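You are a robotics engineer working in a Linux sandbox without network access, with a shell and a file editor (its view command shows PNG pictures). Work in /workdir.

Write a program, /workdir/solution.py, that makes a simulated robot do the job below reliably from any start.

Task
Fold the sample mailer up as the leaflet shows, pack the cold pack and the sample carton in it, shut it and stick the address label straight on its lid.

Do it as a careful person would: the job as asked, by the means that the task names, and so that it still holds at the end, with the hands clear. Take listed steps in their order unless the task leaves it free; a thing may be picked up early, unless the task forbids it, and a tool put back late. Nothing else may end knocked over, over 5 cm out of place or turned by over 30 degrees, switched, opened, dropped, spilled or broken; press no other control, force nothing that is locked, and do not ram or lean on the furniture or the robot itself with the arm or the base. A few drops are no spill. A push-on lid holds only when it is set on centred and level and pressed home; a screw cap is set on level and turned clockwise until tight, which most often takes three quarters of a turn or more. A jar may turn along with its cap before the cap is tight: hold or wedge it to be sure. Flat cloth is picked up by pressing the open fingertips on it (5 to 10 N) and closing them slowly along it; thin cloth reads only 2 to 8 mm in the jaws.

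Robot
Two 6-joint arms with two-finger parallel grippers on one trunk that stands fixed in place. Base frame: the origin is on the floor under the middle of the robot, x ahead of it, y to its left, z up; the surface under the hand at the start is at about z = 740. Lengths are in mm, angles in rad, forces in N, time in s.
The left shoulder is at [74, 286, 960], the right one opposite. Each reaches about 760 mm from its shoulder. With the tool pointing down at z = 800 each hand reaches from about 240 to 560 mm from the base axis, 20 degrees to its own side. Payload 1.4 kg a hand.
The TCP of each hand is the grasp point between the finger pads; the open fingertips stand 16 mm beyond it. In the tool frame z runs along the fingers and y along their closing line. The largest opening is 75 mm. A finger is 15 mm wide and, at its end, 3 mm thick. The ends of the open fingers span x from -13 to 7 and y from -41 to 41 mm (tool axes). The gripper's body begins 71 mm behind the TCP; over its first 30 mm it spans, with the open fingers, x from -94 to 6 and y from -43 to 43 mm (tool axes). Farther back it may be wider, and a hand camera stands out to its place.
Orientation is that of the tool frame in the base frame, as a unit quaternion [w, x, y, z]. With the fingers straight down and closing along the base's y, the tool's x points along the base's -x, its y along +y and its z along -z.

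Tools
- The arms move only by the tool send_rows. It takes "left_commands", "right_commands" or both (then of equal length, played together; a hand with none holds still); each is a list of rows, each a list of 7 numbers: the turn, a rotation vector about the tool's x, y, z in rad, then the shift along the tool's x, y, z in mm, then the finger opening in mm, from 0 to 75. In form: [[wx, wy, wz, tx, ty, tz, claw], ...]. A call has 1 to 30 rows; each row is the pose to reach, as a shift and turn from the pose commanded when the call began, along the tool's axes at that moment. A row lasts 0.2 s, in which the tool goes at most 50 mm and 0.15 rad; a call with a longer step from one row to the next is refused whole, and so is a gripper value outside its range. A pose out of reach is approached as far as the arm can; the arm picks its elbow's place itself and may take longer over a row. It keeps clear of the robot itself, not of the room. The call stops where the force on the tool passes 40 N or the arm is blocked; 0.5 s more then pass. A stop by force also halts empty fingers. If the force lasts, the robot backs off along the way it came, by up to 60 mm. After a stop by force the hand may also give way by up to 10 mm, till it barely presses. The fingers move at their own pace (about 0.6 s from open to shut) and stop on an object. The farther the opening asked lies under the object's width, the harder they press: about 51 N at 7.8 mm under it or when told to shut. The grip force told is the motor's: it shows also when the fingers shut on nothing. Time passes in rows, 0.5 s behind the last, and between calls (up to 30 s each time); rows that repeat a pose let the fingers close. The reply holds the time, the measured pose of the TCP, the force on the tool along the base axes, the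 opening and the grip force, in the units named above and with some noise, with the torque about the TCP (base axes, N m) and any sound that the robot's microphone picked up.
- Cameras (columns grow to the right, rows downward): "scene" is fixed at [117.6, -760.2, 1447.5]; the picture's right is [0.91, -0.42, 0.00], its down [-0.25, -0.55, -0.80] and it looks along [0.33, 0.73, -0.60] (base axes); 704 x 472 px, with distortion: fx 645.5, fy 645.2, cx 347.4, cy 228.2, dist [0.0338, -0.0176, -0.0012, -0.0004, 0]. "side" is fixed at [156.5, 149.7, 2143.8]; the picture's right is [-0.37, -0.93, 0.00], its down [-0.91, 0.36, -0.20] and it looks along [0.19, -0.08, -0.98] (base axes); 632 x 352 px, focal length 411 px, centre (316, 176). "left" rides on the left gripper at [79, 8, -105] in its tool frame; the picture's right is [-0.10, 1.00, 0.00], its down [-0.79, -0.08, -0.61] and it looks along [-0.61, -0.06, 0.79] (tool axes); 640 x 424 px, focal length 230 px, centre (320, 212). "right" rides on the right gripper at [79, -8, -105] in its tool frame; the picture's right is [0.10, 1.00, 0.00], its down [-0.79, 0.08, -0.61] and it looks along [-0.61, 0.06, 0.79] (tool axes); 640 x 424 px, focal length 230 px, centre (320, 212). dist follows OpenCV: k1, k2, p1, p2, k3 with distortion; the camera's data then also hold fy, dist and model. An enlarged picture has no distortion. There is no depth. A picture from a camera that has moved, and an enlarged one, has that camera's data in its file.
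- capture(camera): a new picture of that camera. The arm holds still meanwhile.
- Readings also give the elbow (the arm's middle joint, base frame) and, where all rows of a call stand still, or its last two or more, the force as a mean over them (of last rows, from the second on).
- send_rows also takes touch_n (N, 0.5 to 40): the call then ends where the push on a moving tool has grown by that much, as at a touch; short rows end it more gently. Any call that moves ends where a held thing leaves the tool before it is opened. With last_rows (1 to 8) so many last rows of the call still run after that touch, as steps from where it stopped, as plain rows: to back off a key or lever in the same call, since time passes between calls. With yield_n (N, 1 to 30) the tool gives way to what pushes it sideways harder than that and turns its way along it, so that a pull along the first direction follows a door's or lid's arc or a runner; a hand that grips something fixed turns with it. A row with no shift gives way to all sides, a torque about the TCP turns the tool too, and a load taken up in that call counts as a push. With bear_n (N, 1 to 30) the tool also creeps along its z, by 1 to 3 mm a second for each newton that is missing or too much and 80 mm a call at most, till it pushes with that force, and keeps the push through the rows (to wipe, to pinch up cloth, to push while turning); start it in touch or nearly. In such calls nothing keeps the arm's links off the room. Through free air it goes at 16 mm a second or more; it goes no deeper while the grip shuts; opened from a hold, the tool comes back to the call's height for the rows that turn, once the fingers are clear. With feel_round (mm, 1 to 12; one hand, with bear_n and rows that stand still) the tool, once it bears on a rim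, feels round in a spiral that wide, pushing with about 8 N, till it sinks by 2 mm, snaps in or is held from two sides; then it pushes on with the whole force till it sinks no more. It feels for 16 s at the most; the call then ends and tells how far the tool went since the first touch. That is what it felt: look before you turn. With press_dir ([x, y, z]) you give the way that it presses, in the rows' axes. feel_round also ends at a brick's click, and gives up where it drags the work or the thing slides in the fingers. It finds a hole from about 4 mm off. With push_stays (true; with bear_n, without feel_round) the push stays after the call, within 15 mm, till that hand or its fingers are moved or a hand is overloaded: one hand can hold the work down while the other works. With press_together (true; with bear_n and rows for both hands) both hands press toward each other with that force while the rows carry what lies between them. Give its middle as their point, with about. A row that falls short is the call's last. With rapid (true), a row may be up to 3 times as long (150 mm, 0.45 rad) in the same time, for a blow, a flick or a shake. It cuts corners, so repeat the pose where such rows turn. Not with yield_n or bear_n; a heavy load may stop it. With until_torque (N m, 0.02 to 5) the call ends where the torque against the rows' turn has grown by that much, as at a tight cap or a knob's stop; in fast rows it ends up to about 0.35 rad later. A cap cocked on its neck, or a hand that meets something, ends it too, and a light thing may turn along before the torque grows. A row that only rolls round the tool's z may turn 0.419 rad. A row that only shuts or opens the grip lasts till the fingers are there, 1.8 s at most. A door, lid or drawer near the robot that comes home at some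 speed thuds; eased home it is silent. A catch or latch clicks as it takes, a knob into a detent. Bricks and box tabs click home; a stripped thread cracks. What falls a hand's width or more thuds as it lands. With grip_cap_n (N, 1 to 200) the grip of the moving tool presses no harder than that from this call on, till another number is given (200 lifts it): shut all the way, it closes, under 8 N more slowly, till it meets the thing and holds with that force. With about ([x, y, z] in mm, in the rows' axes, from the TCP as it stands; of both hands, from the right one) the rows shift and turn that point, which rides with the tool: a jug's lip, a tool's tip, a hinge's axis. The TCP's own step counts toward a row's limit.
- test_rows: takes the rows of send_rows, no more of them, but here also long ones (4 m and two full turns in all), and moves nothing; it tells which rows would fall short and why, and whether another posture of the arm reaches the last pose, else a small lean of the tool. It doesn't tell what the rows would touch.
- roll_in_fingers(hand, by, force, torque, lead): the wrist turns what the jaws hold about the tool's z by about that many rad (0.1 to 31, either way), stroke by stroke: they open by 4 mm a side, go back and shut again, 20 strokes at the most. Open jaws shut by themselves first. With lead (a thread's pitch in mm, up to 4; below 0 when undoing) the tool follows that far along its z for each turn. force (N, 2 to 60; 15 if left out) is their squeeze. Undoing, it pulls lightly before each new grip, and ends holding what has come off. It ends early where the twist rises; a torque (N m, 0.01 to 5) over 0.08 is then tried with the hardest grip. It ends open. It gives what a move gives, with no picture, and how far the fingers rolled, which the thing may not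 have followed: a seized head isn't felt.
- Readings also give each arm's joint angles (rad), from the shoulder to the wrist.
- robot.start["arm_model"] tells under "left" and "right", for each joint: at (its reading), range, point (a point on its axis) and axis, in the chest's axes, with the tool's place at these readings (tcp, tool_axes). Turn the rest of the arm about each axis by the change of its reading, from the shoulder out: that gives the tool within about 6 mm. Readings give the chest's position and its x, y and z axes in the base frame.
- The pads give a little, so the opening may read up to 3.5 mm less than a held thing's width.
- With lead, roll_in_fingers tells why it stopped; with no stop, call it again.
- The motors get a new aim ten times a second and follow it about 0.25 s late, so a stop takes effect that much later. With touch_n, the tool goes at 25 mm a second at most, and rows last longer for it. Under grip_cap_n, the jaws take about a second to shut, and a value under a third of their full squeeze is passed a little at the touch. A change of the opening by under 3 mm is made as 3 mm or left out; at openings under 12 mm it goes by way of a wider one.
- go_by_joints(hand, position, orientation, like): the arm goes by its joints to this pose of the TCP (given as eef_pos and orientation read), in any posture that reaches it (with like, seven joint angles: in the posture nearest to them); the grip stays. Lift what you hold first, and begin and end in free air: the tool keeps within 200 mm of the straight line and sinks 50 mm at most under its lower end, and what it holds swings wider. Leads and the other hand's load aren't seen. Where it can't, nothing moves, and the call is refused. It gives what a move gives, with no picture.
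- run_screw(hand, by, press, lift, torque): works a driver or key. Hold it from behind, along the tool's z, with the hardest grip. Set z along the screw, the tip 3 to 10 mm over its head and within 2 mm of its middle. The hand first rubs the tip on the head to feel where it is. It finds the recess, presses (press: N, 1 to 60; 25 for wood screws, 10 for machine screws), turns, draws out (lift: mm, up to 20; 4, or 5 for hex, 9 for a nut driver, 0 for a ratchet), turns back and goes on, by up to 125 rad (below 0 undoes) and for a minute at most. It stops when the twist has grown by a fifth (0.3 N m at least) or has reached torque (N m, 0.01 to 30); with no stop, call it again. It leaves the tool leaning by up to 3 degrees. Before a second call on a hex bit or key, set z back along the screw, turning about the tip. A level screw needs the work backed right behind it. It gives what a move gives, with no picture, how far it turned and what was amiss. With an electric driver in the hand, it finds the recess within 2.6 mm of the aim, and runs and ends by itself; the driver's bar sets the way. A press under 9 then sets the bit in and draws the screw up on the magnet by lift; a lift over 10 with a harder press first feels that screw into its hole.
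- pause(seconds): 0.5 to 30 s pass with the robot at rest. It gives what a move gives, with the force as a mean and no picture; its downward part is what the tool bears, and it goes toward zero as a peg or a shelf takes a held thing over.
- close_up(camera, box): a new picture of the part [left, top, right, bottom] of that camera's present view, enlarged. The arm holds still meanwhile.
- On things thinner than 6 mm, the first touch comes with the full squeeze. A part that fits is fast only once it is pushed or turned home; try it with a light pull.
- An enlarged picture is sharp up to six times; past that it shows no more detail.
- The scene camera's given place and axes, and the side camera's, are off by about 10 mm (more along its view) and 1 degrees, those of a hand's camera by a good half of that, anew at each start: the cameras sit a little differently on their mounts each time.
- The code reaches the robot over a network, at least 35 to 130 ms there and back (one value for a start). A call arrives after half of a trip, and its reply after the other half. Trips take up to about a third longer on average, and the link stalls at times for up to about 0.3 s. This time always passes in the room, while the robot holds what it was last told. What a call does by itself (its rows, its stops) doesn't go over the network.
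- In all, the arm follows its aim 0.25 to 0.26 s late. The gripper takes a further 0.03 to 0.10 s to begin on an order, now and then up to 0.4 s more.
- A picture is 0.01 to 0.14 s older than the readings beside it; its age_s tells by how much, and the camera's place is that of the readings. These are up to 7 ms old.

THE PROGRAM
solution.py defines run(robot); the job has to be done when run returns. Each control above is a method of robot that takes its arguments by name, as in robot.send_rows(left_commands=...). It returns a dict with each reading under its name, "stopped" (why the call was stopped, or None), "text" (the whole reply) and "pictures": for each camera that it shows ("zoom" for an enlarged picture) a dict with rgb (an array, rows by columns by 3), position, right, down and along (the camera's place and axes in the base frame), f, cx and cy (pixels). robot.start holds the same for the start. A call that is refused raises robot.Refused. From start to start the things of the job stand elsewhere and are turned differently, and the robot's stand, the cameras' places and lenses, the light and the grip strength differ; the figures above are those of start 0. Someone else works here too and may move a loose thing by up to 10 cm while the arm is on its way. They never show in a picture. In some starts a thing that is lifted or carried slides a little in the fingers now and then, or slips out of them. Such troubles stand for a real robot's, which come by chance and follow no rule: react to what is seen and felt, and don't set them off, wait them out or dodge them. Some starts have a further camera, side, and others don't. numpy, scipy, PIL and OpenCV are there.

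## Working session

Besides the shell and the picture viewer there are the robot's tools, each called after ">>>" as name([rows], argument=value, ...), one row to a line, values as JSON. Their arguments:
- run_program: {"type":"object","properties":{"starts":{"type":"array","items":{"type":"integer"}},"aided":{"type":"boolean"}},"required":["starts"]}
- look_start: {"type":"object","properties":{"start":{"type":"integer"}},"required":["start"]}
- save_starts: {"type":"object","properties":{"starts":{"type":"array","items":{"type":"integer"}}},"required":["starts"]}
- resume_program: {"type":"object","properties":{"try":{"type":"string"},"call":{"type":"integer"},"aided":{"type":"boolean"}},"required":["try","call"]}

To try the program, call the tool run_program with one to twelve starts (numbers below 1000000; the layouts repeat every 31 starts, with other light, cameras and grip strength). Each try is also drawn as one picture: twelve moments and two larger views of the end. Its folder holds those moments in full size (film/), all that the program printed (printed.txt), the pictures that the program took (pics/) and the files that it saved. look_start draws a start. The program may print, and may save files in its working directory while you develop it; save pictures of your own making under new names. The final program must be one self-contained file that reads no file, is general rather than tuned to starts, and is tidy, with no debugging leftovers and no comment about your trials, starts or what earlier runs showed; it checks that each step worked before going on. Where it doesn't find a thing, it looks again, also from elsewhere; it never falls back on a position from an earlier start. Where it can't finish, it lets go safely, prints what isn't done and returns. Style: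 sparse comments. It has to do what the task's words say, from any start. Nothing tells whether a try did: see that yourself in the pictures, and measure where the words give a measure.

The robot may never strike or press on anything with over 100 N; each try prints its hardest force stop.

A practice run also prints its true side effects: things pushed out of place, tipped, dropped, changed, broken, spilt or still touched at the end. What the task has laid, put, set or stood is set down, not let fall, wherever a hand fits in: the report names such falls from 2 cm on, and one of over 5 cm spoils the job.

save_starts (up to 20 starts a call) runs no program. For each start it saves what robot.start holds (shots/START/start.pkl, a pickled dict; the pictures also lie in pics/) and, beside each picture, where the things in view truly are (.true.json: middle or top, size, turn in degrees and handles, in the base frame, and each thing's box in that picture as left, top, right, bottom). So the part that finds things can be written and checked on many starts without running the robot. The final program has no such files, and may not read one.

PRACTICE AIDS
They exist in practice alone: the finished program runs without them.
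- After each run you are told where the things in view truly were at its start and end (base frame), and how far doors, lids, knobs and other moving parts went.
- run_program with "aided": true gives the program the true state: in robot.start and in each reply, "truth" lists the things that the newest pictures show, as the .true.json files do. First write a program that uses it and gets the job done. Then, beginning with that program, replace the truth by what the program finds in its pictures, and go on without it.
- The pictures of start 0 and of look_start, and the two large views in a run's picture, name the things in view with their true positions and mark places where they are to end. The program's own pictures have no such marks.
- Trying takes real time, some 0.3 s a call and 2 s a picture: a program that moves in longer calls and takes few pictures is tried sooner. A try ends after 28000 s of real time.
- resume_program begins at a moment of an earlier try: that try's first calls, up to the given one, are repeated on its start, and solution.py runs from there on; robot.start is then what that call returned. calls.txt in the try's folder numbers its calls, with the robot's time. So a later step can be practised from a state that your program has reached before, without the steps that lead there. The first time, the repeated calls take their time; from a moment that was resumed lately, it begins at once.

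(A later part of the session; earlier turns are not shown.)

>>> run_program(starts=[0,3,8,12,20,27,1,5,11,18], aided=true)

```text
start 0: the program ran to its end; ended at 1053 s after 525 calls; force stops 0; side effects: parcel cold was dropped, not set down; cold pack was let fall 13 cm into its place; picture: runs/088_start0/film.png
truly, at the start (base frame, mm): sample mailer middle [392.0, -102.0, 741.0], turned -89.0 degrees; cold pack middle [280.0, 188.0, 749.0], turned -86.0 degrees; sample mailer inside top [396.0, -102.0, 743.0], turned -89.0 degrees; sample carton middle [521.0, 118.0, 749.0], turned -172.0 degrees; address label middle [537.0, -322.0, 816.0], turned -70.0 degrees; sample mailer left front ear middle [300.0, 7.0, 741.0], turned to -0.0 degrees (shut 90.0, open 0.0); sample mailer left wall top middle [389.0, 53.0, 741.0], turned to 0.0 degrees (shut 90.0, open 0.0); sample mailer left inner wall middle [388.0, 87.0, 741.0], turned to 0.0 degrees (shut 90.0, open 0.0); sample mailer left outer wall middle [389.0, 18.0, 741.0], turned to -0.0 degrees (shut 90.0, open 0.0); sample mailer front wall middle [302.0, -104.0, 741.0], turned to 0.0 degrees (shut 90.0, open 0.0); sample mailer right front ear middle [306.0, -215.0, 741.0], turned to -0.0 degrees (shut 90.0, open 0.0); sample mailer right outer wall middle [395.0, -222.0, 741.0], turned to -0.0 degrees (shut 90.0, open 0.0); sample mailer left back ear middle [479.0, 11.0, 741.0], turned to 0.0 degrees (shut 90.0, open 0.0); sample mailer right wall top middle [396.0, -257.0, 741.0], turned to 0.0 degrees (shut 90.0, open 0.0); sample mailer right inner wall middle [397.0, -291.0, 741.0], turned to 0.0 degrees (shut 90.0, open 0.0); sample mailer back wall middle [483.0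, -100.0, 741.0], turned to -0.0 degrees (shut 90.0, open 0.0)
truly, at the end (base frame, mm): sample mailer middle [347.0, 62.0, 741.0], turned -90.0 degrees; cold pack middle [275.0, 259.0, 749.0], turned -11.0 degrees; sample mailer inside top [351.0, 62.0, 743.0], turned -90.0 degrees; sample carton middle [561.0, 361.0, 749.0], turned 178.0 degrees; address label middle [537.0, -322.0, 816.0], turned -70.0 degrees; sample mailer left wall top middle [347.0, 147.0, 805.0], turned to 90.2 degrees (shut 90.0, open 0.0); sample mailer left front ear middle [314.0, 147.0, 772.0], turned to 89.5 degrees (shut 90.0, open 0.0); sample mailer left outer wall middle [347.0, 151.0, 773.0], turned to 89.6 degrees (shut 90.0, open 0.0); sample mailer left inner wall middle [347.0, 143.0, 773.0], turned to 89.2 degrees (shut 90.0, open 0.0); sample mailer left lid wing middle [409.0, 162.0, 863.0], turned to -1.3 degrees (shut 90.0, open 0.0); sample mailer left back ear middle [380.0, 147.0, 772.0], turned to 89.5 degrees (shut 90.0, open 0.0); sample mailer front wall middle [288.0, 62.0, 773.0], turned to 89.6 degrees (shut 90.0, open 0.0); sample mailer lid middle [409.0, 62.0, 862.0], turned to -0.9 degrees (shut 90.0, open 0.0); sample mailer tuck flap middle [411.0, 62.0, 947.0], turned to -0.0 degrees (shut 90.0, open 0.0); sample mailer back wall middle [407.0, 62.0, 773.0], turned to 89.3 degrees (shut 90.0, open 0.0); sample mailer right wall top middle [348.0, -23.0, 805.0], turned to 90.3 degrees (shut 90.0, open 0.0)
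truly, parts that move: sample mailer left front ear turns from 90 (shut) to 0 (open) degrees: -0 at the start, -0 to 172 on the way, 89.5 at the end; sample mailer left wall top turns from 90 (shut) to 0 (open) degrees: 0 at the start, 0 to 99.3 on the way, 90.2 at the end; sample mailer left inner wall turns from 90 (shut) to 0 (open) degrees: 0 at the start, 0 to 108.4 on the way, 89.2 at the end; sample mailer left outer wall turns from 90 (shut) to 0 (open) degrees: -0 at the start, -8.6 to 90.5 on the way, 89.6 at the end; sample mailer front wall turns from 90 (shut) to 0 (open) degrees: 0 at the start, 0 to 90.5 on the way, 89.6 at the end; sample mailer right front ear turns from 90 (shut) to 0 (open) degrees: -0 at the start, -0 to 172 on the way, 89.5 at the end; sample mailer right outer wall turns from 90 (shut) to 0 (open) degrees: -0 at the start, -0 to 90.4 on the way, 89.6 at the end; sample mailer left back ear turns from 90 (shut) to 0 (open) degrees: 0 at the start, -28.6 to 172 on the way, 89.5 at the end
[455] stop in pack<pack_goods stopped in row 8 (left hand): the held thing left the tool; the commanded pose is now the measured one
[480] pack ["left hand : row 11 (row 11: the arm would meet the robot's body; short by 11.0 mm and 0.07 rad)"]
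ENDED in 6 packing: Trouble('the cold pack could not be packed') calls 525 pics 170 1413s

start 3: the program ran to its end; ended at 1111 s after 563 calls; force stops 0; side effects: none; picture: runs/088_start3/film.png
truly, at the start (base frame, mm): sample mailer middle [540.0, -55.0, 741.0], turned 63.0 degrees; cold pack middle [505.0, 376.0, 749.0], turned 177.0 degrees; sample mailer inside top [537.0, -53.0, 743.0], turned 63.0 degrees; sample carton middle [487.0, 210.0, 749.0], turned 154.0 degrees; address label middle [432.0, -361.0, 816.0], turned -118.0 degrees; sample mailer tuck flap middle [304.0, 63.0, 741.0], turned to -0.0 degrees (shut 90.0, open 0.0); sample mailer right lid wing middle [424.0, 115.0, 741.0], turned to 0.0 degrees (shut 90.0, open 0.0); sample mailer lid middle [380.0, 25.0, 741.0], turned to -0.0 degrees (shut 90.0, open 0.0); sample mailer left lid wing middle [334.0, -64.0, 741.0], turned to 0.0 degrees (shut 90.0, open 0.0); sample mailer left back ear middle [411.0, -115.0, 741.0], turned to 0.0 degrees (shut 90.0, open 0.0); sample mailer right back ear middle [510.0, 84.0, 741.0], turned to 0.0 degrees (shut 90.0, open 0.0); sample mailer back wall middle [459.0, -15.0, 741.0], turned to -0.0 degrees (shut 90.0, open 0.0); sample mailer left wall top middle [471.0, -194.0, 741.0], turned to 0.0 degrees (shut 90.0, open 0.0); sample mailer left inner wall middle [456.0, -224.0, 741.0], turned to 0.0 degrees (shut 90.0, open 0.0); sample mailer left outer wall middle [487.0, -162.0, 741.0], turned to -0.0 degrees (shut 90.0, open 0.0); sample mailer right outer wall middle [594.0, 52.0, 741.0], turned to -0.0 degrees (shut 90.0, open 0.0)
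truly, at the end (base frame, mm): sample mailer middle [424.0, -12.0, 741.0], turned -80.0 degrees; cold pack middle [411.0, 57.0, 770.0], turned -170.0 degrees; sample mailer inside top [428.0, -11.0, 743.0], turned -80.0 degrees; sample carton middle [630.0, 304.0, 749.0], turned 166.0 degrees; address label middle [432.0, -361.0, 816.0], turned -118.0 degrees; sample mailer left wall top middle [409.0, 72.0, 805.0], turned to 87.8 degrees (shut 90.0, open 0.0); sample mailer front wall middle [365.0, -23.0, 773.0], turned to 89.5 degrees (shut 90.0, open 0.0); sample mailer left front ear middle [376.0, 66.0, 772.0], turned to 89.5 degrees (shut 90.0, open 0.0); sample mailer left inner wall middle [409.0, 68.0, 774.0], turned to 91.6 degrees (shut 90.0, open 0.0); sample mailer lid middle [483.0, -1.0, 862.0], turned to -0.2 degrees (shut 90.0, open 0.0); sample mailer left outer wall middle [408.0, 75.0, 773.0], turned to 89.6 degrees (shut 90.0, open 0.0); sample mailer left lid wing middle [465.0, 97.0, 863.0], turned to 1.4 degrees (shut 90.0, open 0.0); sample mailer tuck flap middle [485.0, -1.0, 947.0], turned to 0.0 degrees (shut 90.0, open 0.0); sample mailer back wall middle [482.0, -2.0, 773.0], turned to 89.3 degrees (shut 90.0, open 0.0); sample mailer right wall top middle [439.0, -96.0, 804.0], turned to 92.9 degrees (shut 90.0, open 0.0); sample mailer right front ear middle [406.0, -102.0, 772.0], turned to 89.5 degrees (shut 90.0, open 0.0)
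truly, parts that move: sample mailer tuck flap turns from 90 (shut) to 0 (open) degrees: -0 at the start, -0 to -0 on the way, 0 at the end; sample mailer right lid wing turns from 90 (shut) to 0 (open) degrees: 0 at the start, -3.2 to 0.6 on the way, -1.2 at the end; sample mailer lid turns from 90 (shut) to 0 (open) degrees: -0 at the start, -1.8 to 1 on the way, -0.2 at the end; sample mailer left lid wing turns from 90 (shut) to 0 (open) degrees: 0 at the start, -1.3 to 1.5 on the way, 1.4 at the end; sample mailer left back ear turns from 90 (shut) to 0 (open) degrees: 0 at the start, -31 to 172 on the way, 89.5 at the end; sample mailer right back ear turns from 90 (shut) to 0 (open) degrees: 0 at the start, -30.6 to 172 on the way, 89.5 at the end; sample mailer back wall turns from 90 (shut) to 0 (open) degrees: -0 at the start, -3.4 to 150.1 on the way, 89.3 at the end; sample mailer left wall top turns from 90 (shut) to 0 (open) degrees: 0 at the start, 0 to 99.5 on the way, 87.8 at the end
[513] stop in pack<pack_goods stopped in row 7 (left hand): the held thing left the tool; the commanded pose is now the measured one
ENDED in 6 packing: Trouble('the cold pack could not be found') calls 563 pics 171 1516s

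start 8: the program ran to its end; ended at 941 s after 432 calls; force stops 0; side effects: parcel front is still touched; picture: runs/088_start8/film.png
truly, at the start (base frame, mm): sample mailer middle [451.0, 19.0, 741.0], turned -155.0 degrees; cold pack middle [335.0, 244.0, 749.0], turned -38.0 degrees; sample mailer inside top [452.0, 16.0, 743.0], turned -155.0 degrees; sample carton middle [373.0, 404.0, 749.0], turned -22.0 degrees; address label middle [413.0, -388.0, 816.0], turned -55.0 degrees; sample mailer right inner wall middle [280.0, -62.0, 741.0], turned to 0.0 degrees (shut 90.0, open 0.0); sample mailer right wall top middle [311.0, -47.0, 741.0], turned to 0.0 degrees (shut 90.0, open 0.0); sample mailer right outer wall middle [342.0, -32.0, 741.0], turned to -0.0 degrees (shut 90.0, open 0.0); sample mailer right front ear middle [312.0, 52.0, 741.0], turned to -0.0 degrees (shut 90.0, open 0.0); sample mailer right back ear middle [388.0, -109.0, 741.0], turned to 0.0 degrees (shut 90.0, open 0.0); sample mailer right lid wing middle [437.0, -187.0, 741.0], turned to 0.0 degrees (shut 90.0, open 0.0); sample mailer front wall middle [412.0, 101.0, 741.0], turned to 0.0 degrees (shut 90.0, open 0.0); sample mailer back wall middle [489.0, -63.0, 741.0], turned to -0.0 degrees (shut 90.0, open 0.0); sample mailer lid middle [527.0, -143.0, 741.0], turned to -0.0 degrees (shut 90.0, open 0.0); sample mailer left front ear middle [513.0, 147.0, 741.0], turned to -0.0 degrees (shut 90.0, open 0.0); sample mailer left outer wall middle [559.0, 71.0, 741.0], turned to -0.0 degrees (shut 90.0, open 0.0)
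truly, at the end (base frame, mm): sample mailer middle [409.0, 78.0, 741.0], turned -90.0 degrees; cold pack middle [522.0, 358.0, 749.0], turned -18.0 degrees; sample mailer inside top [413.0, 78.0, 743.0], turned -90.0 degrees; sample carton middle [384.0, 439.0, 749.0], turned -18.0 degrees; address label middle [413.0, -388.0, 816.0], turned -55.0 degrees; sample mailer left front ear middle [350.0, 189.0, 772.0], turned to 0.6 degrees (shut 90.0, open 0.0); sample mailer front wall middle [351.0, 78.0, 773.0], turned to 91.3 degrees (shut 90.0, open 0.0); sample mailer left outer wall middle [408.0, 198.0, 742.0], turned to 0.3 degrees (shut 90.0, open 0.0); sample mailer left wall top middle [408.0, 233.0, 742.0], turned to 0.8 degrees (shut 90.0, open 0.0); sample mailer left back ear middle [481.0, 179.0, 776.0], turned to 54.6 degrees (shut 90.0, open 0.0); sample mailer left inner wall middle [408.0, 267.0, 743.0], turned to 0.9 degrees (shut 90.0, open 0.0); sample mailer back wall middle [495.0, 79.0, 759.0], turned to 32.5 degrees (shut 90.0, open 0.0); sample mailer right front ear middle [364.0, -30.0, 771.0], turned to 28.2 degrees (shut 90.0, open 0.0); sample mailer right back ear middle [480.0, -6.0, 780.0], turned to 90.1 degrees (shut 90.0, open 0.0); sample mailer right outer wall middle [410.0, -42.0, 742.0], turned to 0.7 degrees (shut 90.0, open 0.0); sample mailer left lid wing middle [570.0, 179.0, 807.0], turned to -0.5 degrees (shut 90.0, open 0.0)
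truly, parts that move: sample mailer right inner wall turns from 90 (shut) to 0 (open) degrees: 0 at the start, 0 to 0.3 on the way, 0.3 at the end; sample mailer right wall top turns from 90 (shut) to 0 (open) degrees: 0 at the start, -0.3 to 0.8 on the way, 0.8 at the end; sample mailer right outer wall turns from 90 (shut) to 0 (open) degrees: -0 at the start, -0 to 2.4 on the way, 0.7 at the end; sample mailer right front ear turns from 90 (shut) to 0 (open) degrees: -0 at the start, -0 to 172 on the way, 28.2 at the end; sample mailer right back ear turns from 90 (shut) to 0 (open) degrees: 0 at the start, -34 to 172 on the way, 90.1 at the end; sample mailer right lid wing turns from 90 (shut) to 0 (open) degrees: 0 at the start, -1.4 to 0.1 on the way, -1.2 at the end; sample mailer front wall turns from 90 (shut) to 0 (open) degrees: 0 at the start, 0 to 91.4 on the way, 91.3 at the end; sample mailer back wall turns from 90 (shut) to 0 (open) degrees: -0 at the start, -5 to 151 on the way, 32.5 at the end
[374] fold_ears ['right hand : row 16 (row 16: the arm would meet the other arm; short by 6.0 mm and 0.0 rad)']
[412] failed stand_back gaps 2.2 60.1 FW90 BW33 LID-2 TK2 LFE2 LBE55 LT2 LI2 RFE29 RBE90 RO-2 RT3 RW-4
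[422] failed stand_back gaps 2.2 60.1 FW91 BW33 TK2 LFE2 LBE55 LT2 LI2 RFE28 RBE91 RT3 RW-4
[432] failed stand_back gaps 2.2 60.1 FW90 BW34 LID-2 TK2 LFE2 LBE55 LT2 LI2 RFE29 RBE91 RT3 RW-4
ENDED in 4 folding the ears in: Trouble('the back wall leans out too far') calls 432 pics 147 1389s

start 12: the program ran to its end; ended at 552 s after 274 calls; force stops 0; side effects: parcel on the floor; picture: runs/088_start12/film.png
truly, at the start (base frame, mm): sample mailer middle [411.0, 109.0, 741.0], turned -119.0 degrees; cold pack middle [664.0, 233.0, 749.0], turned -61.0 degrees; sample mailer inside top [415.0, 107.0, 743.0], turned -119.0 degrees; sample carton middle [510.0, 472.0, 749.0], turned 47.0 degrees; address label middle [513.0, -202.0, 816.0], turned -122.0 degrees; sample mailer right inner wall middle [318.0, -56.0, 741.0], turned to 0.0 degrees (shut 90.0, open 0.0); sample mailer right wall top middle [335.0, -26.0, 741.0], turned to 0.0 degrees (shut 90.0, open 0.0); sample mailer right front ear middle [279.0, 56.0, 741.0], turned to -0.0 degrees (shut 90.0, open 0.0); sample mailer right outer wall middle [352.0, 5.0, 741.0], turned to -0.0 degrees (shut 90.0, open 0.0); sample mailer right back ear middle [434.0, -32.0, 741.0], turned to 0.0 degrees (shut 90.0, open 0.0); sample mailer left front ear middle [388.0, 250.0, 741.0], turned to -0.0 degrees (shut 90.0, open 0.0); sample mailer front wall middle [333.0, 153.0, 741.0], turned to 0.0 degrees (shut 90.0, open 0.0); sample mailer left outer wall middle [470.0, 214.0, 741.0], turned to -0.0 degrees (shut 90.0, open 0.0); sample mailer left wall top middle [487.0, 244.0, 741.0], turned to 0.0 degrees (shut 90.0, open 0.0); sample mailer back wall middle [490.0, 64.0, 741.0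], turned to -0.0 degrees (shut 90.0, open 0.0); sample mailer left inner wall middle [504.0, 274.0, 741.0], turned to 0.0 degrees (shut 90.0, open 0.0)
truly, at the end (base frame, mm): sample mailer middle [962.0, -255.0, 51.0], turned -42.0 degrees; cold pack middle [584.0, 376.0, 749.0], turned -47.0 degrees; sample carton middle [510.0, 472.0, 749.0], turned 47.0 degrees; address label middle [513.0, -202.0, 816.0], turned -122.0 degrees; label feeder middle [565.0, -235.0, 777.0], turned -122.0 degrees
truly, parts that move: sample mailer right inner wall turns from 90 (shut) to 0 (open) degrees: 0 at the start, 0 to 0.4 on the way, 0 at the end; sample mailer right wall top turns from 90 (shut) to 0 (open) degrees: 0 at the start, -0.3 to 0.2 on the way, -0 at the end; sample mailer right front ear turns from 90 (shut) to 0 (open) degrees: -0 at the start, -0 to 0.3 on the way, 0.2 at the end; sample mailer right outer wall turns from 90 (shut) to 0 (open) degrees: -0 at the start, -0 to 2.5 on the way, 0 at the end; sample mailer right back ear turns from 90 (shut) to 0 (open) degrees: 0 at the start, -2.4 to 0.3 on the way, -1.2 at the end; sample mailer left front ear turns from 90 (shut) to 0 (open) degrees: -0 at the start, -0 to -0 on the way, 0 at the end; sample mailer front wall turns from 90 (shut) to 0 (open) degrees: 0 at the start, 0 to 78.7 on the way, 35.9 at the end; sample mailer left outer wall turns from 90 (shut) to 0 (open) degrees: -0 at the start, -10.1 to 0.9 on the way, 0.3 at the end
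[156] failed take_ear gaps 60.1 0.0 BW3 LID-3 LFE-7 LBE7 LO4 LT-10 LI-7 RBE2 RO3
[240] failed crease_back gaps 59.7 60.1 FW37 BW54 LBE27 LO3 LT-3 RO2
[250] crease_back ["left hand : row 1 (row 1: the arm would meet the robot's body; short by 11.0 mm and 0.035 rad)"]
[251] crease_back ["left hand : row 1 (row 1: the arm would meet the robot's body; short by 37.0 mm and 0.122 rad)"]
[252] crease_back ["left hand : row 1 (row 1: the arm would meet the robot's body; short by 33.0 mm and 0.122 rad)"]
[253] crease_back ["left hand : row 1 (row 1: the arm would meet the robot's body; short by 37.0 mm and 0.14 rad)"]
[254] release_back ["left hand : row 1 (row 1: the arm would meet the robot's body; short by 31.0 mm and 0.105 rad)"]
ENDED in 3 raising the front and back walls: Trouble('the mailer does not lie as expected') calls 274 pics 83 626s

start 20: the program ran to its end; ended at 542 s after 262 calls; force stops 0; side effects: parcel front is still touched; picture: runs/088_start20/film.png
truly, at the start (base frame, mm): sample mailer middle [343.0, 57.0, 741.0], turned -73.0 degrees; cold pack middle [351.0, 457.0, 749.0], turned -21.0 degrees; sample mailer inside top [347.0, 58.0, 743.0], turned -73.0 degrees; sample carton middle [505.0, 362.0, 749.0], turned -180.0 degrees; address label middle [302.0, -342.0, 816.0], turned -54.0 degrees; label feeder middle [352.0, -306.0, 777.0], turned -54.0 degrees; sample mailer left wall top middle [297.0, 205.0, 741.0], turned to 0.0 degrees (shut 90.0, open 0.0); sample mailer left inner wall middle [287.0, 237.0, 741.0], turned to 0.0 degrees (shut 90.0, open 0.0); sample mailer left outer wall middle [308.0, 171.0, 741.0], turned to -0.0 degrees (shut 90.0, open 0.0); sample mailer left back ear middle [395.0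, 189.0, 741.0], turned to 0.0 degrees (shut 90.0, open 0.0); sample mailer left front ear middle [225.0, 136.0, 741.0], turned to -0.0 degrees (shut 90.0, open 0.0); sample mailer left lid wing middle [485.0, 206.0, 741.0], turned to 0.0 degrees (shut 90.0, open 0.0); sample mailer back wall middle [430.0, 84.0, 741.0], turned to -0.0 degrees (shut 90.0, open 0.0); sample mailer front wall middle [257.0, 30.0, 741.0], turned to 0.0 degrees (shut 90.0, open 0.0); sample mailer lid middle [515.0, 110.0, 741.0], turned to -0.0 degrees (shut 90.0, open 0.0); sample mailer right back ear middle [461.0, -23.0, 741.0], turned to 0.0 degrees (shut 90.0, open 0.0)
truly, at the end (base frame, mm): sample mailer middle [430.0, 59.0, 741.0], turned -89.0 degrees; cold pack middle [351.0, 457.0, 749.0], turned -21.0 degrees; sample mailer inside top [434.0, 59.0, 743.0], turned -89.0 degrees; sample carton middle [518.0, 408.0, 749.0], turned -176.0 degrees; address label middle [302.0, -342.0, 816.0], turned -54.0 degrees; sample mailer left front ear middle [369.0, 169.0, 772.0], turned to 0.0 degrees (shut 90.0, open 0.0); sample mailer front wall middle [371.0, 58.0, 773.0], turned to 90.5 degrees (shut 90.0, open 0.0); sample mailer left outer wall middle [427.0, 179.0, 742.0], turned to 0.1 degrees (shut 90.0, open 0.0); sample mailer left wall top middle [427.0, 214.0, 742.0], turned to 1.1 degrees (shut 90.0, open 0.0); sample mailer left back ear middle [494.0, 171.0, 771.0], turned to -3.4 degrees (shut 90.0, open 0.0); sample mailer back wall middle [495.0, 60.0, 772.0], turned to 77.8 degrees (shut 90.0, open 0.0); sample mailer left inner wall middle [426.0, 248.0, 743.0], turned to 1.2 degrees (shut 90.0, open 0.0); sample mailer right lid wing middle [516.0, -40.0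, 860.0], turned to 0.1 degrees (shut 90.0, open 0.0); sample mailer tuck flap middle [532.0, 60.0, 942.0], turned to 0.0 degrees (shut 90.0, open 0.0); sample mailer left lid wing middle [512.0, 160.0, 860.0], turned to 1.3 degrees (shut 90.0, open 0.0); sample mailer right front ear middle [373.0, -54.0, 772.0], turned to 0.2 degrees (shut 90.0, open 0.0)
truly, parts that move: sample mailer left wall top turns from 90 (shut) to 0 (open) degrees: 0 at the start, 0 to 3.5 on the way, 1.1 at the end; sample mailer left inner wall turns from 90 (shut) to 0 (open) degrees: 0 at the start, 0 to 1.3 on the way, 1.2 at the end; sample mailer left outer wall turns from 90 (shut) to 0 (open) degrees: -0 at the start, -7 to 0.9 on the way, 0.1 at the end; sample mailer left back ear turns from 90 (shut) to 0 (open) degrees: 0 at the start, -26.4 to 40.8 on the way, -3.4 at the end; sample mailer left front ear turns from 90 (shut) to 0 (open) degrees: -0 at the start, -0 to -0 on the way, 0 at the end; sample mailer left lid wing turns from 90 (shut) to 0 (open) degrees: 0 at the start, 0 to 1.4 on the way, 1.3 at the end; sample mailer back wall turns from 90 (shut) to 0 (open) degrees: -0 at the start, -0 to 148.4 on the way, 77.8 at the end; sample mailer front wall turns from 90 (shut) to 0 (open) degrees: 0 at the start, 0 to 90.8 on the way, 90.5 at the end

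ENDED in 4 folding the ears in: Trouble('the right hand does not reach [550. -91. 809.]') calls 262 pics 79 607s

start 27: the program ran to its end; ended at 624 s after 305 calls; force stops 1, the hardest at 40 N; side effects: none; picture: runs/088_start27/film.png
truly, at the start (base frame, mm): sample mailer middle [423.0, 20.0, 741.0], turned -24.0 degrees; cold pack middle [462.0, 459.0, 749.0], turned -80.0 degrees; sample mailer inside top [424.0, 24.0, 743.0], turned -24.0 degrees; sample carton middle [277.0, 340.0, 749.0], turned 11.0 degrees; address label middle [557.0, -226.0, 816.0], turned -106.0 degrees; sample mailer left lid wing middle [403.0, 226.0, 741.0], turned to 0.0 degrees (shut 90.0, open 0.0); sample mailer left back ear middle [356.0, 147.0, 741.0], turned to 0.0 degrees (shut 90.0, open 0.0); sample mailer left inner wall middle [249.0, 96.0, 741.0], turned to 0.0 degrees (shut 90.0, open 0.0); sample mailer left wall top middle [281.0, 82.0, 741.0], turned to 0.0 degrees (shut 90.0, open 0.0); sample mailer left outer wall middle [313.0, 68.0, 741.0], turned to -0.0 degrees (shut 90.0, open 0.0); sample mailer lid middle [494.0, 185.0, 741.0], turned to -0.0 degrees (shut 90.0, open 0.0); sample mailer back wall middle [459.0, 104.0, 741.0], turned to -0.0 degrees (shut 90.0, open 0.0); sample mailer tuck flap middle [528.0, 263.0, 741.0], turned to -0.0 degrees (shut 90.0, open 0.0); sample mailer left front ear middle [285.0, -17.0, 741.0], turned to -0.0 degrees (shut 90.0, open 0.0); sample mailer right lid wing middle [587.0, 146.0, 741.0], turned to 0.0 degrees (shut 90.0, open 0.0); sample mailer right back ear middle [560.0, 58.0, 741.0], turned to 0.0 degrees (shut 90.0, open 0.0)
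truly, at the end (base frame, mm): sample mailer middle [286.0, -43.0, 742.0], turned -51.0 degrees; cold pack middle [462.0, 459.0, 749.0], turned -80.0 degrees; sample mailer inside top [289.0, -40.0, 743.0], turned -51.0 degrees; sample carton middle [279.0, 507.0, 749.0], turned 58.0 degrees; address label middle [557.0, -226.0, 816.0], turned -106.0 degrees; sample mailer left front ear middle [151.0, -9.0, 759.0], turned to -0.0 degrees (shut 90.0, open 0.0); sample mailer front wall middle [220.0, -96.0, 760.0], turned to 36.4 degrees (shut 90.0, open 0.0); sample mailer left outer wall middle [210.0, 50.0, 742.0], turned to -0.0 degrees (shut 90.0, open 0.0); sample mailer left wall top middle [188.0, 78.0, 742.0], turned to 0.9 degrees (shut 90.0, open 0.0); sample mailer left inner wall middle [167.0, 104.0, 743.0], turned to 1.0 degrees (shut 90.0, open 0.0); sample mailer left lid wing middle [294.0, 93.0, 858.0], turned to 1.4 degrees (shut 90.0, open 0.0); sample mailer left back ear middle [265.0, 83.0, 772.0], turned to 10.4 degrees (shut 90.0, open 0.0); sample mailer lid middle [358.0, 15.0, 857.0], turned to -0.2 degrees (shut 90.0, open 0.0); sample mailer back wall middle [338.0, 0.0, 772.0], turned to 73.9 degrees (shut 90.0, open 0.0); sample mailer tuck flap middle [376.0, 30.0, 939.0], turned to 0.0 degrees (shut 90.0, open 0.0); sample mailer right front ear middle [291.0, -182.0, 760.0], turned to 0.9 degrees (shut 90.0, open 0.0)
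truly, parts that move: sample mailer left lid wing turns from 90 (shut) to 0 (open) degrees: 0 at the start, 0 to 2.4 on the way, 1.4 at the end; sample mailer left back ear turns from 90 (shut) to 0 (open) degrees: 0 at the start, -1.2 to 42.2 on the way, 10.4 at the end; sample mailer left inner wall turns from 90 (shut) to 0 (open) degrees: 0 at the start, 0 to 1.3 on the way, 1 at the end; sample mailer left wall top turns from 90 (shut) to 0 (open) degrees: 0 at the start, 0 to 6.3 on the way, 0.9 at the end; sample mailer left outer wall turns from 90 (shut) to 0 (open) degrees: -0 at the start, -11.4 to 0.6 on the way, -0 at the end; sample mailer lid turns from 90 (shut) to 0 (open) degrees: -0 at the start, -0.2 to 1 on the way, -0.2 at the end; sample mailer back wall turns from 90 (shut) to 0 (open) degrees: -0 at the start, -4.5 to 135.6 on the way, 73.9 at the end; sample mailer tuck flap turns from 90 (shut) to 0 (open) degrees: -0 at the start, -0 to -0 on the way, 0 at the end
[176] failed take_ear gaps 59.5 0.0 BW3 LID-4 LFE-2 LO3 LT-8 LI-6 RBE2 RO2
[255] stop in crease_back<raise_walls stopped in row 4 (right hand): the force on the tool passed its limit at 40 N (the readings are from after the
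[273] failed crease_back gaps 60.3 60.3 FW37 BW55 TK-2 LBE25 LT-2 LI2 RFE2 RO2 RW2
[283] crease_back ["left hand : row 1 (row 1: the arm would meet the robot's body; short by 12.0 mm and 0.052 rad)"]
[284] crease_back ["left hand : row 1 (row 1: the arm would meet the robot's body; short by 35.0 mm and 0.122 rad)"]
[285] crease_back ["left hand : row 1 (row 1: the arm would meet the robot's body; short by 32.0 mm and 0.122 rad)"]
[286] crease_back ["left hand : row 1 (row 1: the arm would meet the robot's body; short by 33.0 mm and 0.122 rad)"]
[287] release_back ["left hand : row 1 (row 1: the arm would meet the robot's body; short by 37.0 mm and 0.122 rad)"]
[303] take_front ["left hand : row 6 (row 6: the arm would meet the robot's body; short by 9.0 mm and 0.017 rad)"]
[305] take_front ["left hand : row 10 (row 10: the arm would meet the robot's body; short by 13.0 mm and 0.017 rad)"]
ENDED in 3 raising the front and back walls: Trouble('the left hand was stopped on its way') calls 305 pics 84 684s

start 1: the program ran to its end; ended at 343 s after 194 calls; force stops 0; side effects: parcel back is still touched; picture: runs/088_start1/film.png
truly, at the start (base frame, mm): sample mailer middle [504.0, 105.0, 741.0], turned -164.0 degrees; cold pack middle [574.0, 336.0, 749.0], turned -133.0 degrees; sample mailer inside top [505.0, 102.0, 743.0], turned -164.0 degrees; sample carton middle [437.0, 335.0, 749.0], turned -13.0 degrees; address label middle [543.0, -312.0, 816.0], turned -119.0 degrees; sample mailer right inner wall middle [322.0, 54.0, 741.0], turned to 0.0 degrees (shut 90.0, open 0.0); sample mailer right wall top middle [355.0, 64.0, 741.0], turned to 0.0 degrees (shut 90.0, open 0.0); sample mailer right back ear middle [421.0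, -10.0, 741.0], turned to 0.0 degrees (shut 90.0, open 0.0); sample mailer right outer wall middle [388.0, 73.0, 741.0], turned to -0.0 degrees (shut 90.0, open 0.0); sample mailer right lid wing middle [456.0, -95.0, 741.0], turned to 0.0 degrees (shut 90.0, open 0.0); sample mailer right front ear middle [373.0, 161.0, 741.0], turned to -0.0 degrees (shut 90.0, open 0.0); sample mailer back wall middle [528.0, 18.0, 741.0], turned to -0.0 degrees (shut 90.0, open 0.0); sample mailer lid middle [552.0, -67.0, 741.0], turned to -0.0 degrees (shut 90.0, open 0.0); sample mailer tuck flap middle [575.0, -149.0, 741.0], turned to -0.0 degrees (shut 90.0, open 0.0); sample mailer front wall middle [479.0, 192.0, 741.0], turned to 0.0 degrees (shut 90.0, open 0.0); sample mailer left lid wing middle [649.0, -41.0, 741.0], turned to 0.0 degrees (shut 90.0, open 0.0)
truly, at the end (base frame, mm): sample mailer middle [395.0, -39.0, 742.0], turned -95.0 degrees; cold pack middle [574.0, 336.0, 749.0], turned -133.0 degrees; sample mailer inside top [399.0, -39.0, 743.0], turned -95.0 degrees; sample carton middle [468.0, 403.0, 749.0], turned -5.0 degrees; address label middle [543.0, -312.0, 816.0], turned -119.0 degrees; sample mailer back wall middle [486.0, -47.0, 741.0], turned to -0.0 degrees (shut 90.0, open 0.0); sample mailer right back ear middle [474.0, -158.0, 742.0], turned to 0.1 degrees (shut 90.0, open 0.0); sample mailer right outer wall middle [385.0, -159.0, 742.0], turned to 0.0 degrees (shut 90.0, open 0.0); sample mailer lid middle [574.0, -55.0, 741.0], turned to 0.0 degrees (shut 90.0, open 0.0); sample mailer right lid wing middle [566.0, -155.0, 742.0], turned to 0.0 degrees (shut 90.0, open 0.0); sample mailer right wall top middle [382.0, -193.0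, 742.0], turned to 0.0 degrees (shut 90.0, open 0.0); sample mailer right inner wall middle [379.0, -227.0, 742.0], turned to 0.0 degrees (shut 90.0, open 0.0); sample mailer left back ear middle [494.0, 62.0, 750.0], turned to 19.6 degrees (shut 90.0, open 0.0); sample mailer front wall middle [305.0, -31.0, 742.0], turned to -0.0 degrees (shut 90.0, open 0.0); sample mailer right front ear middle [297.0, -142.0, 742.0], turned to 0.0 degrees (shut 90.0, open 0.0); sample mailer left outer wall middle [406.0, 81.0, 742.0], turned to -0.0 degrees (shut 90.0, open 0.0)
truly, parts that move: sample mailer right inner wall turns from 90 (shut) to 0 (open) degrees: 0 at the start, 0 to 0 on the way, 0 at the end; sample mailer right wall top turns from 90 (shut) to 0 (open) degrees: 0 at the start, 0 to 0 on the way, 0 at the end; sample mailer right back ear turns from 90 (shut) to 0 (open) degrees: 0 at the start, 0 to 0.1 on the way, 0.1 at the end; sample mailer right outer wall turns from 90 (shut) to 0 (open) degrees: -0 at the start, -0 to -0 on the way, 0 at the end; sample mailer right lid wing turns from 90 (shut) to 0 (open) degrees: 0 at the start, 0 to 0 on the way, 0 at the end; sample mailer right front ear turns from 90 (shut) to 0 (open) degrees: -0 at the start, -0 to -0 on the way, 0 at the end; sample mailer back wall turns from 90 (shut) to 0 (open) degrees: -0 at the start, -0 to -0 on the way, -0 at the end; sample mailer lid turns from 90 (shut) to 0 (open) degrees: -0 at the start, -0 to -0 on the way, 0 at the end

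ENDED in 3 raising the front and back walls: Trouble('the left hand does not reach [510.  99. 784.]') calls 194 pics 49 328s

start 5: the program ran to its end; ended at 1335 s after 645 calls; force stops 9, the hardest at 47 N; side effects: parcel left front ear is still touched; parcel left back ear is still touched; parcel flap is still touched; picture: runs/088_start5/film.png
truly, at the start (base frame, mm): sample mailer middle [387.0, 43.0, 741.0], turned -11.0 degrees; cold pack middle [607.0, 479.0, 749.0], turned 46.0 degrees; sample mailer inside top [388.0, 47.0, 743.0], turned -11.0 degrees; sample carton middle [482.0, 431.0, 749.0], turned 103.0 degrees; address label middle [537.0, -177.0, 816.0], turned -89.0 degrees; sample mailer left front ear middle [262.0, -24.0, 741.0], turned to -0.0 degrees (shut 90.0, open 0.0); sample mailer front wall middle [371.0, -46.0, 741.0], turned to 0.0 degrees (shut 90.0, open 0.0); sample mailer left outer wall middle [270.0, 66.0, 741.0], turned to -0.0 degrees (shut 90.0, open 0.0); sample mailer left wall top middle [235.0, 72.0, 741.0], turned to -0.0 degrees (shut 90.0, open 0.0); sample mailer left inner wall middle [202.0, 79.0, 741.0], turned to -0.0 degrees (shut 90.0, open 0.0); sample mailer left back ear middle [295.0, 151.0, 741.0], turned to 0.0 degrees (shut 90.0, open 0.0); sample mailer right front ear middle [480.0, -65.0, 741.0], turned to -0.0 degrees (shut 90.0, open 0.0); sample mailer back wall middle [404.0, 132.0, 741.0], turned to -0.0 degrees (shut 90.0, open 0.0); sample mailer right outer wall middle [505.0, 21.0, 741.0], turned to -0.0 degrees (shut 90.0, open 0.0); sample mailer right wall top middle [540.0, 14.0, 741.0], turned to 0.0 degrees (shut 90.0, open 0.0); sample mailer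 right back ear middle [513.0, 110.0, 741.0], turned to 0.0 degrees (shut 90.0, open 0.0)
truly, at the end (base frame, mm): sample mailer middle [420.0, 119.0, 742.0], turned -92.0 degrees; cold pack middle [607.0, 479.0, 749.0], turned 46.0 degrees; sample mailer inside top [424.0, 119.0, 743.0], turned -92.0 degrees; sample carton middle [482.0, 431.0, 749.0], turned 103.0 degrees; address label middle [537.0, -177.0, 816.0], turned -89.0 degrees; sample mailer left outer wall middle [424.0, 238.0, 750.0], turned to 15.8 degrees (shut 90.0, open 0.0); sample mailer left front ear middle [367.0, 206.0, 781.0], turned to 89.6 degrees (shut 90.0, open 0.0); sample mailer left back ear middle [457.0, 203.0, 773.0], turned to 89.1 degrees (shut 90.0, open 0.0); sample mailer left inner wall middle [425.0, 263.0, 791.0], turned to 80.1 degrees (shut 90.0, open 0.0); sample mailer left wall top middle [425.0, 271.0, 761.0], turned to 14.2 degrees (shut 90.0, open 0.0); sample mailer front wall middle [343.0, 122.0, 767.0], turned to 54.3 degrees (shut 90.0, open 0.0); sample mailer back wall middle [480.0, 117.0, 773.0], turned to 87.0 degrees (shut 90.0, open 0.0); sample mailer left lid wing middle [491.0, 217.0, 862.0], turned to -1.2 degrees (shut 90.0, open 0.0); sample mailer tuck flap middle [494.0, 117.0, 947.0], turned to -0.0 degrees (shut 90.0, open 0.0); sample mailer right lid wing middle [484.0, 17.0, 862.0], turned to -1.1 degrees (shut 90.0, open 0.0); sample mailer lid middle [487.0, 117.0, 862.0], turned to -1.7 degrees (shut 90.0, open 0.0)
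truly, parts that move: sample mailer left front ear turns from 90 (shut) to 0 (open) degrees: -0 at the start, -0 to 170.2 on the way, 89.6 at the end; sample mailer front wall turns from 90 (shut) to 0 (open) degrees: 0 at the start, 0 to 91.1 on the way, 54.3 at the end; sample mailer left outer wall turns from 90 (shut) to 0 (open) degrees: -0 at the start, -7.6 to 93.8 on the way, 15.8 at the end; sample mailer left wall top turns from 90 (shut) to 0 (open) degrees: -0 at the start, -0 to 44.5 on the way, 14.2 at the end; sample mailer left inner wall turns from 90 (shut) to 0 (open) degrees: -0 at the start, -0 to 145.1 on the way, 80.1 at the end; sample mailer left back ear turns from 90 (shut) to 0 (open) degrees: 0 at the start, -32.1 to 172 on the way, 89.1 at the end; sample mailer right front ear turns from 90 (shut) to 0 (open) degrees: -0 at the start, -0 to 172 on the way, 91 at the end; sample mailer back wall turns from 90 (shut) to 0 (open) degrees: -0 at the start, -0.8 to 150.4 on the way, 87 at the end
[407] stop in seat_tabs<roll_side stopped in row 4 (left hand): the force on the tool passed its limit at 44 N (the readings are from after the 
[412] stop in seat_tabs<roll_side stopped in row 5 (left hand): the force on the tool passed its limit at 44 N (the readings are from after the 
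[423] failed roll_side_left gaps 59.9 2.7 FW57 BW84 LID-2 TK4 LFE90 LBE94 LO51 LT19 LI64 RFE93 RBE93 RW-2
[440] stop in seat_tabs<roll_side stopped in row 7 (left hand): the force on the tool passed its limit at 40 N (the readings are from after the 
[445] stop in seat_tabs<roll_side stopped in row 7 (left hand): the force on the tool passed its limit at 47 N (the readings are from after the 
[464] failed roll_side_left gaps 59.9 3.5 FW48 BW84 LFE95 LBE90 LO54 LT2 LI89 RFE90 RBE91
[555] stop in seat_tabs<roll_side stopped in row 8 (right hand): the force on the tool passed its limit at 43 N (the readings are from after the
[566] failed roll_side_right gaps 1.1 59.7 FW53 BW87 LFE89 LBE90 LO97 LI89 RFE90 RBE89 RO4 RT82 RI93
[604] failed roll_side_right gaps 1.1 59.7 FW53 BW87 LID-2 LFE89 LBE90 LO97 LT-2 LI89 RFE90 RBE88 RO4 RT84 RI91
[629] stop in seat_tabs<roll_side stopped in row 8 (right hand): the force on the tool passed its limit at 40 N (the readings are from after the
[634] stop in seat_tabs<roll_side stopped in row 8 (right hand): the force on the tool passed its limit at 40 N (the readings are from after the
[645] failed roll_side_right gaps 1.1 59.7 FW54 BW87 LID-2 TK2 LFE88 LBE90 LO97 LT-2 LI88 RFE91 RBE88 RO4 RT81 RI93
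ENDED in 5 rolling the side walls in: Trouble('a side wall does not lock') calls 645 pics 177 2070s

start 11: the program ran to its end; ended at 1129 s after 551 calls; force stops 0; side effects: none; picture: runs/088_start11/film.png
truly, at the start (base frame, mm): sample mailer middle [424.0, 235.0, 741.0], turned 174.0 degrees; cold pack middle [436.0, 531.0, 749.0], turned 106.0 degrees; sample mailer inside top [423.0, 231.0, 743.0], turned 174.0 degrees; sample carton middle [310.0, 416.0, 749.0], turned 20.0 degrees; address label middle [531.0, -207.0, 816.0], turned -60.0 degrees; sample mailer right wall top middle [270.0, 250.0, 741.0], turned to -0.0 degrees (shut 90.0, open 0.0); sample mailer right inner wall middle [236.0, 253.0, 741.0], turned to -0.0 degrees (shut 90.0, open 0.0); sample mailer right outer wall middle [304.0, 247.0, 741.0], turned to -0.0 degrees (shut 90.0, open 0.0); sample mailer right front ear middle [322.0, 335.0, 741.0], turned to -0.0 degrees (shut 90.0, open 0.0); sample mailer right lid wing middle [306.0, 66.0, 741.0], turned to 0.0 degrees (shut 90.0, open 0.0); sample mailer tuck flap middle [398.0, -28.0, 741.0], turned to -0.0 degrees (shut 90.0, open 0.0); sample mailer right back ear middle [304.0, 157.0, 741.0], turned to 0.0 degrees (shut 90.0, open 0.0); sample mailer lid middle [406.0, 56.0, 741.0], turned to -0.0 degrees (shut 90.0, open 0.0); sample mailer front wall middle [433.0, 325.0, 741.0], turned to 0.0 degrees (shut 90.0, open 0.0); sample mailer back wall middle [415.0, 145.0, 741.0], turned to -0.0 degrees (shut 90.0, open 0.0); sample mailer left lid wing middle [506.0, 46.0, 741.0], turned to 0.0 degrees (shut 90.0, open 0.0)
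truly, at the end (base frame, mm): sample mailer middle [357.0, 37.0, 741.0], turned -156.0 degrees; cold pack middle [326.0, 26.0, 752.0], turned -61.0 degrees; sample mailer inside top [359.0, 34.0, 743.0], turned -156.0 degrees; sample carton middle [384.0, 56.0, 752.0], turned -57.0 degrees; address label middle [531.0, -207.0, 816.0], turned -60.0 degrees; sample mailer right lid wing middle [288.0, -48.0, 863.0], turned to 23.7 degrees (shut 90.0, open 0.0); sample mailer right wall top middle [280.0, 2.0, 804.0], turned to 93.4 degrees (shut 90.0, open 0.0); sample mailer right back ear middle [293.0, -28.0, 772.0], turned to 89.5 degrees (shut 90.0, open 0.0); sample mailer right outer wall middle [277.0, 1.0, 773.0], turned to 89.6 degrees (shut 90.0, open 0.0); sample mailer right inner wall middle [283.0, 4.0, 773.0], turned to 86.0 degrees (shut 90.0, open 0.0); sample mailer tuck flap middle [370.0, 8.0, 930.0], turned to 66.2 degrees (shut 90.0, open 0.0); sample mailer lid middle [381.0, -16.0, 862.0], turned to 0.3 degrees (shut 90.0, open 0.0); sample mailer right front ear middle [266.0, 32.0, 772.0], turned to 89.5 degrees (shut 90.0, open 0.0); sample mailer back wall middle [382.0, -16.0, 773.0], turned to 90.3 degrees (shut 90.0, open 0.0); sample mailer front wall middle [333.0, 91.0, 773.0], turned to 89.8 degrees (shut 90.0, open 0.0); sample mailer left lid wing middle [438.0, 35.0, 862.0], turned to 101.9 degrees (shut 90.0, open 0.0)
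truly, parts that move: sample mailer right wall top turns from 90 (shut) to 0 (open) degrees: -0 at the start, -0.3 to 99.6 on the way, 93.4 at the end; sample mailer right inner wall turns from 90 (shut) to 0 (open) degrees: -0 at the start, -0 to 100.7 on the way, 86 at the end; sample mailer right outer wall turns from 90 (shut) to 0 (open) degrees: -0 at the start, -0 to 90.4 on the way, 89.6 at the end; sample mailer right front ear turns from 90 (shut) to 0 (open) degrees: -0 at the start, -0 to 171.3 on the way, 89.5 at the end; sample mailer right lid wing turns from 90 (shut) to 0 (open) degrees: 0 at the start, -1.5 to 50 on the way, 23.7 at the end; sample mailer tuck flap turns from 90 (shut) to 0 (open) degrees: -0 at the start, -0 to 133.2 on the way, 66.2 at the end; sample mailer right back ear turns from 90 (shut) to 0 (open) degrees: 0 at the start, -32.9 to 172 on the way, 89.5 at the end; sample mailer lid turns from 90 (shut) to 0 (open) degrees: -0 at the start, -1.5 to 2 on the way, 0.3 at the end
[525] failed fold_flaps gaps 59.5 59.8 FW89 BW89 TK66 LFE81 LBE81 LO89 LT85 LI94 LW95 RFE98 RBE95 RO90 RT85 RI88 RW52
[547] failed fold_flaps gaps 60.2 59.8 FW89 BW90 LID2 TK64 LFE84 LBE84 LO90 LT82 LI90 LW100 RFE97 RBE95 RO89 RT86 RI87 RW23
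[549] hold_lid ["right hand : row 15 (row 15: the arm would meet the robot's body; short by 10.0 mm and 0.0 rad)"]
[551] hold_lid ["right hand : row 1 (row 1: the arm would meet the robot's body; short by 8.0 mm and 0.052 rad)"]
ENDED in 7 folding the lid's flaps: Trouble('the right hand was stopped on its way') calls 551 pics 167 1586s

start 18: the program ran to its end; ended at 375 s after 214 calls; force stops 0; side effects: parcel left back ear is still touched; picture: runs/088_start18/film.png
truly, at the start (base frame, mm): sample mailer middle [376.0, 134.0, 741.0], turned -76.0 degrees; cold pack middle [595.0, 405.0, 749.0], turned 60.0 degrees; sample mailer inside top [380.0, 134.0, 743.0], turned -76.0 degrees; sample carton middle [470.0, 385.0, 749.0], turned 141.0 degrees; address label middle [495.0, -149.0, 816.0], turned -103.0 degrees; sample mailer left wall top middle [340.0, 284.0, 741.0], turned to 0.0 degrees (shut 90.0, open 0.0); sample mailer left inner wall middle [332.0, 317.0, 741.0], turned to 0.0 degrees (shut 90.0, open 0.0); sample mailer right front ear middle [316.0, 4.0, 741.0], turned to -0.0 degrees (shut 90.0, open 0.0); sample mailer left outer wall middle [348.0, 250.0, 741.0], turned to -0.0 degrees (shut 90.0, open 0.0); sample mailer left back ear middle [437.0, 263.0, 741.0], turned to 0.0 degrees (shut 90.0, open 0.0); sample mailer front wall middle [289.0, 112.0, 741.0], turned to 0.0 degrees (shut 90.0, open 0.0); sample mailer left front ear middle [264.0, 221.0, 741.0], turned to -0.0 degrees (shut 90.0, open 0.0); sample mailer right outer wall middle [405.0, 17.0, 741.0], turned to -0.0 degrees (shut 90.0, open 0.0); sample mailer right wall top middle [413.0, -17.0, 741.0], turned to 0.0 degrees (shut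 90.0, open 0.0); sample mailer right inner wall middle [421.0, -50.0, 741.0], turned to 0.0 degrees (shut 90.0, open 0.0); sample mailer left lid wing middle [528.0, 274.0, 741.0], turned to 0.0 degrees (shut 90.0, open 0.0)
truly, at the end (base frame, mm): sample mailer middle [395.0, 21.0, 775.0], turned -90.0 degrees; cold pack middle [611.0, 440.0, 749.0], turned 62.0 degrees; sample mailer inside top [399.0, 22.0, 776.0], turned -90.0 degrees; sample carton middle [470.0, 385.0, 749.0], turned 141.0 degrees; address label middle [495.0, -149.0, 815.0], turned -103.0 degrees; sample mailer left back ear middle [483.0, 126.0, 765.0], turned to 45.9 degrees (shut 90.0, open 0.0); sample mailer left outer wall middle [394.0, 137.0, 746.0], turned to 8.7 degrees (shut 90.0, open 0.0); sample mailer left lid wing middle [575.0, 119.0, 749.0], turned to 1.4 degrees (shut 90.0, open 0.0); sample mailer left wall top middle [394.0, 172.0, 742.0], turned to 4.1 degrees (shut 90.0, open 0.0); sample mailer back wall middle [485.0, 21.0, 775.0], turned to 1.3 degrees (shut 90.0, open 0.0); sample mailer left inner wall middle [394.0, 206.0, 742.0], turned to 3.2 degrees (shut 90.0, open 0.0); sample mailer lid middle [574.0, 22.0, 777.0], turned to 0.0 degrees (shut 90.0, open 0.0); sample mailer right front ear middle [310.0, -82.0, 820.0], turned to 0.5 degrees (shut 90.0, open 0.0); sample mailer left front ear middle [310.0, 132.0, 760.0], turned to 2.6 degrees (shut 90.0, open 0.0); sample mailer front wall middle [309.0, 25.0, 790.0], turned to 28.8 degrees (shut 90.0, open 0.0); sample mailer right outer wall middle [395.0, -94.0, 809.0], turned to 0.7 degrees (shut 90.0, open 0.0)
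truly, parts that move: sample mailer left wall top turns from 90 (shut) to 0 (open) degrees: 0 at the start, 0 to 4.2 on the way, 4.1 at the end; sample mailer left inner wall turns from 90 (shut) to 0 (open) degrees: 0 at the start, 0 to 3.2 on the way, 3.2 at the end; sample mailer right front ear turns from 90 (shut) to 0 (open) degrees: -0 at the start, -0 to 0.5 on the way, 0.5 at the end; sample mailer left outer wall turns from 90 (shut) to 0 (open) degrees: -0 at the start, -0 to 9.3 on the way, 8.7 at the end; sample mailer left back ear turns from 90 (shut) to 0 (open) degrees: 0 at the start, 0 to 46.1 on the way, 45.9 at the end; sample mailer front wall turns from 90 (shut) to 0 (open) degrees: 0 at the start, 0 to 78.7 on the way, 28.8 at the end; sample mailer left front ear turns from 90 (shut) to 0 (open) degrees: -0 at the start, -0 to 2.6 on the way, 2.6 at the end; sample mailer right outer wall turns from 90 (shut) to 0 (open) degrees: -0 at the start, -0 to 1.3 on the way, 0.7 at the end

ENDED in 3 raising the front and back walls: Trouble('the mailer does not lie as expected') calls 214 pics 61 412s
```

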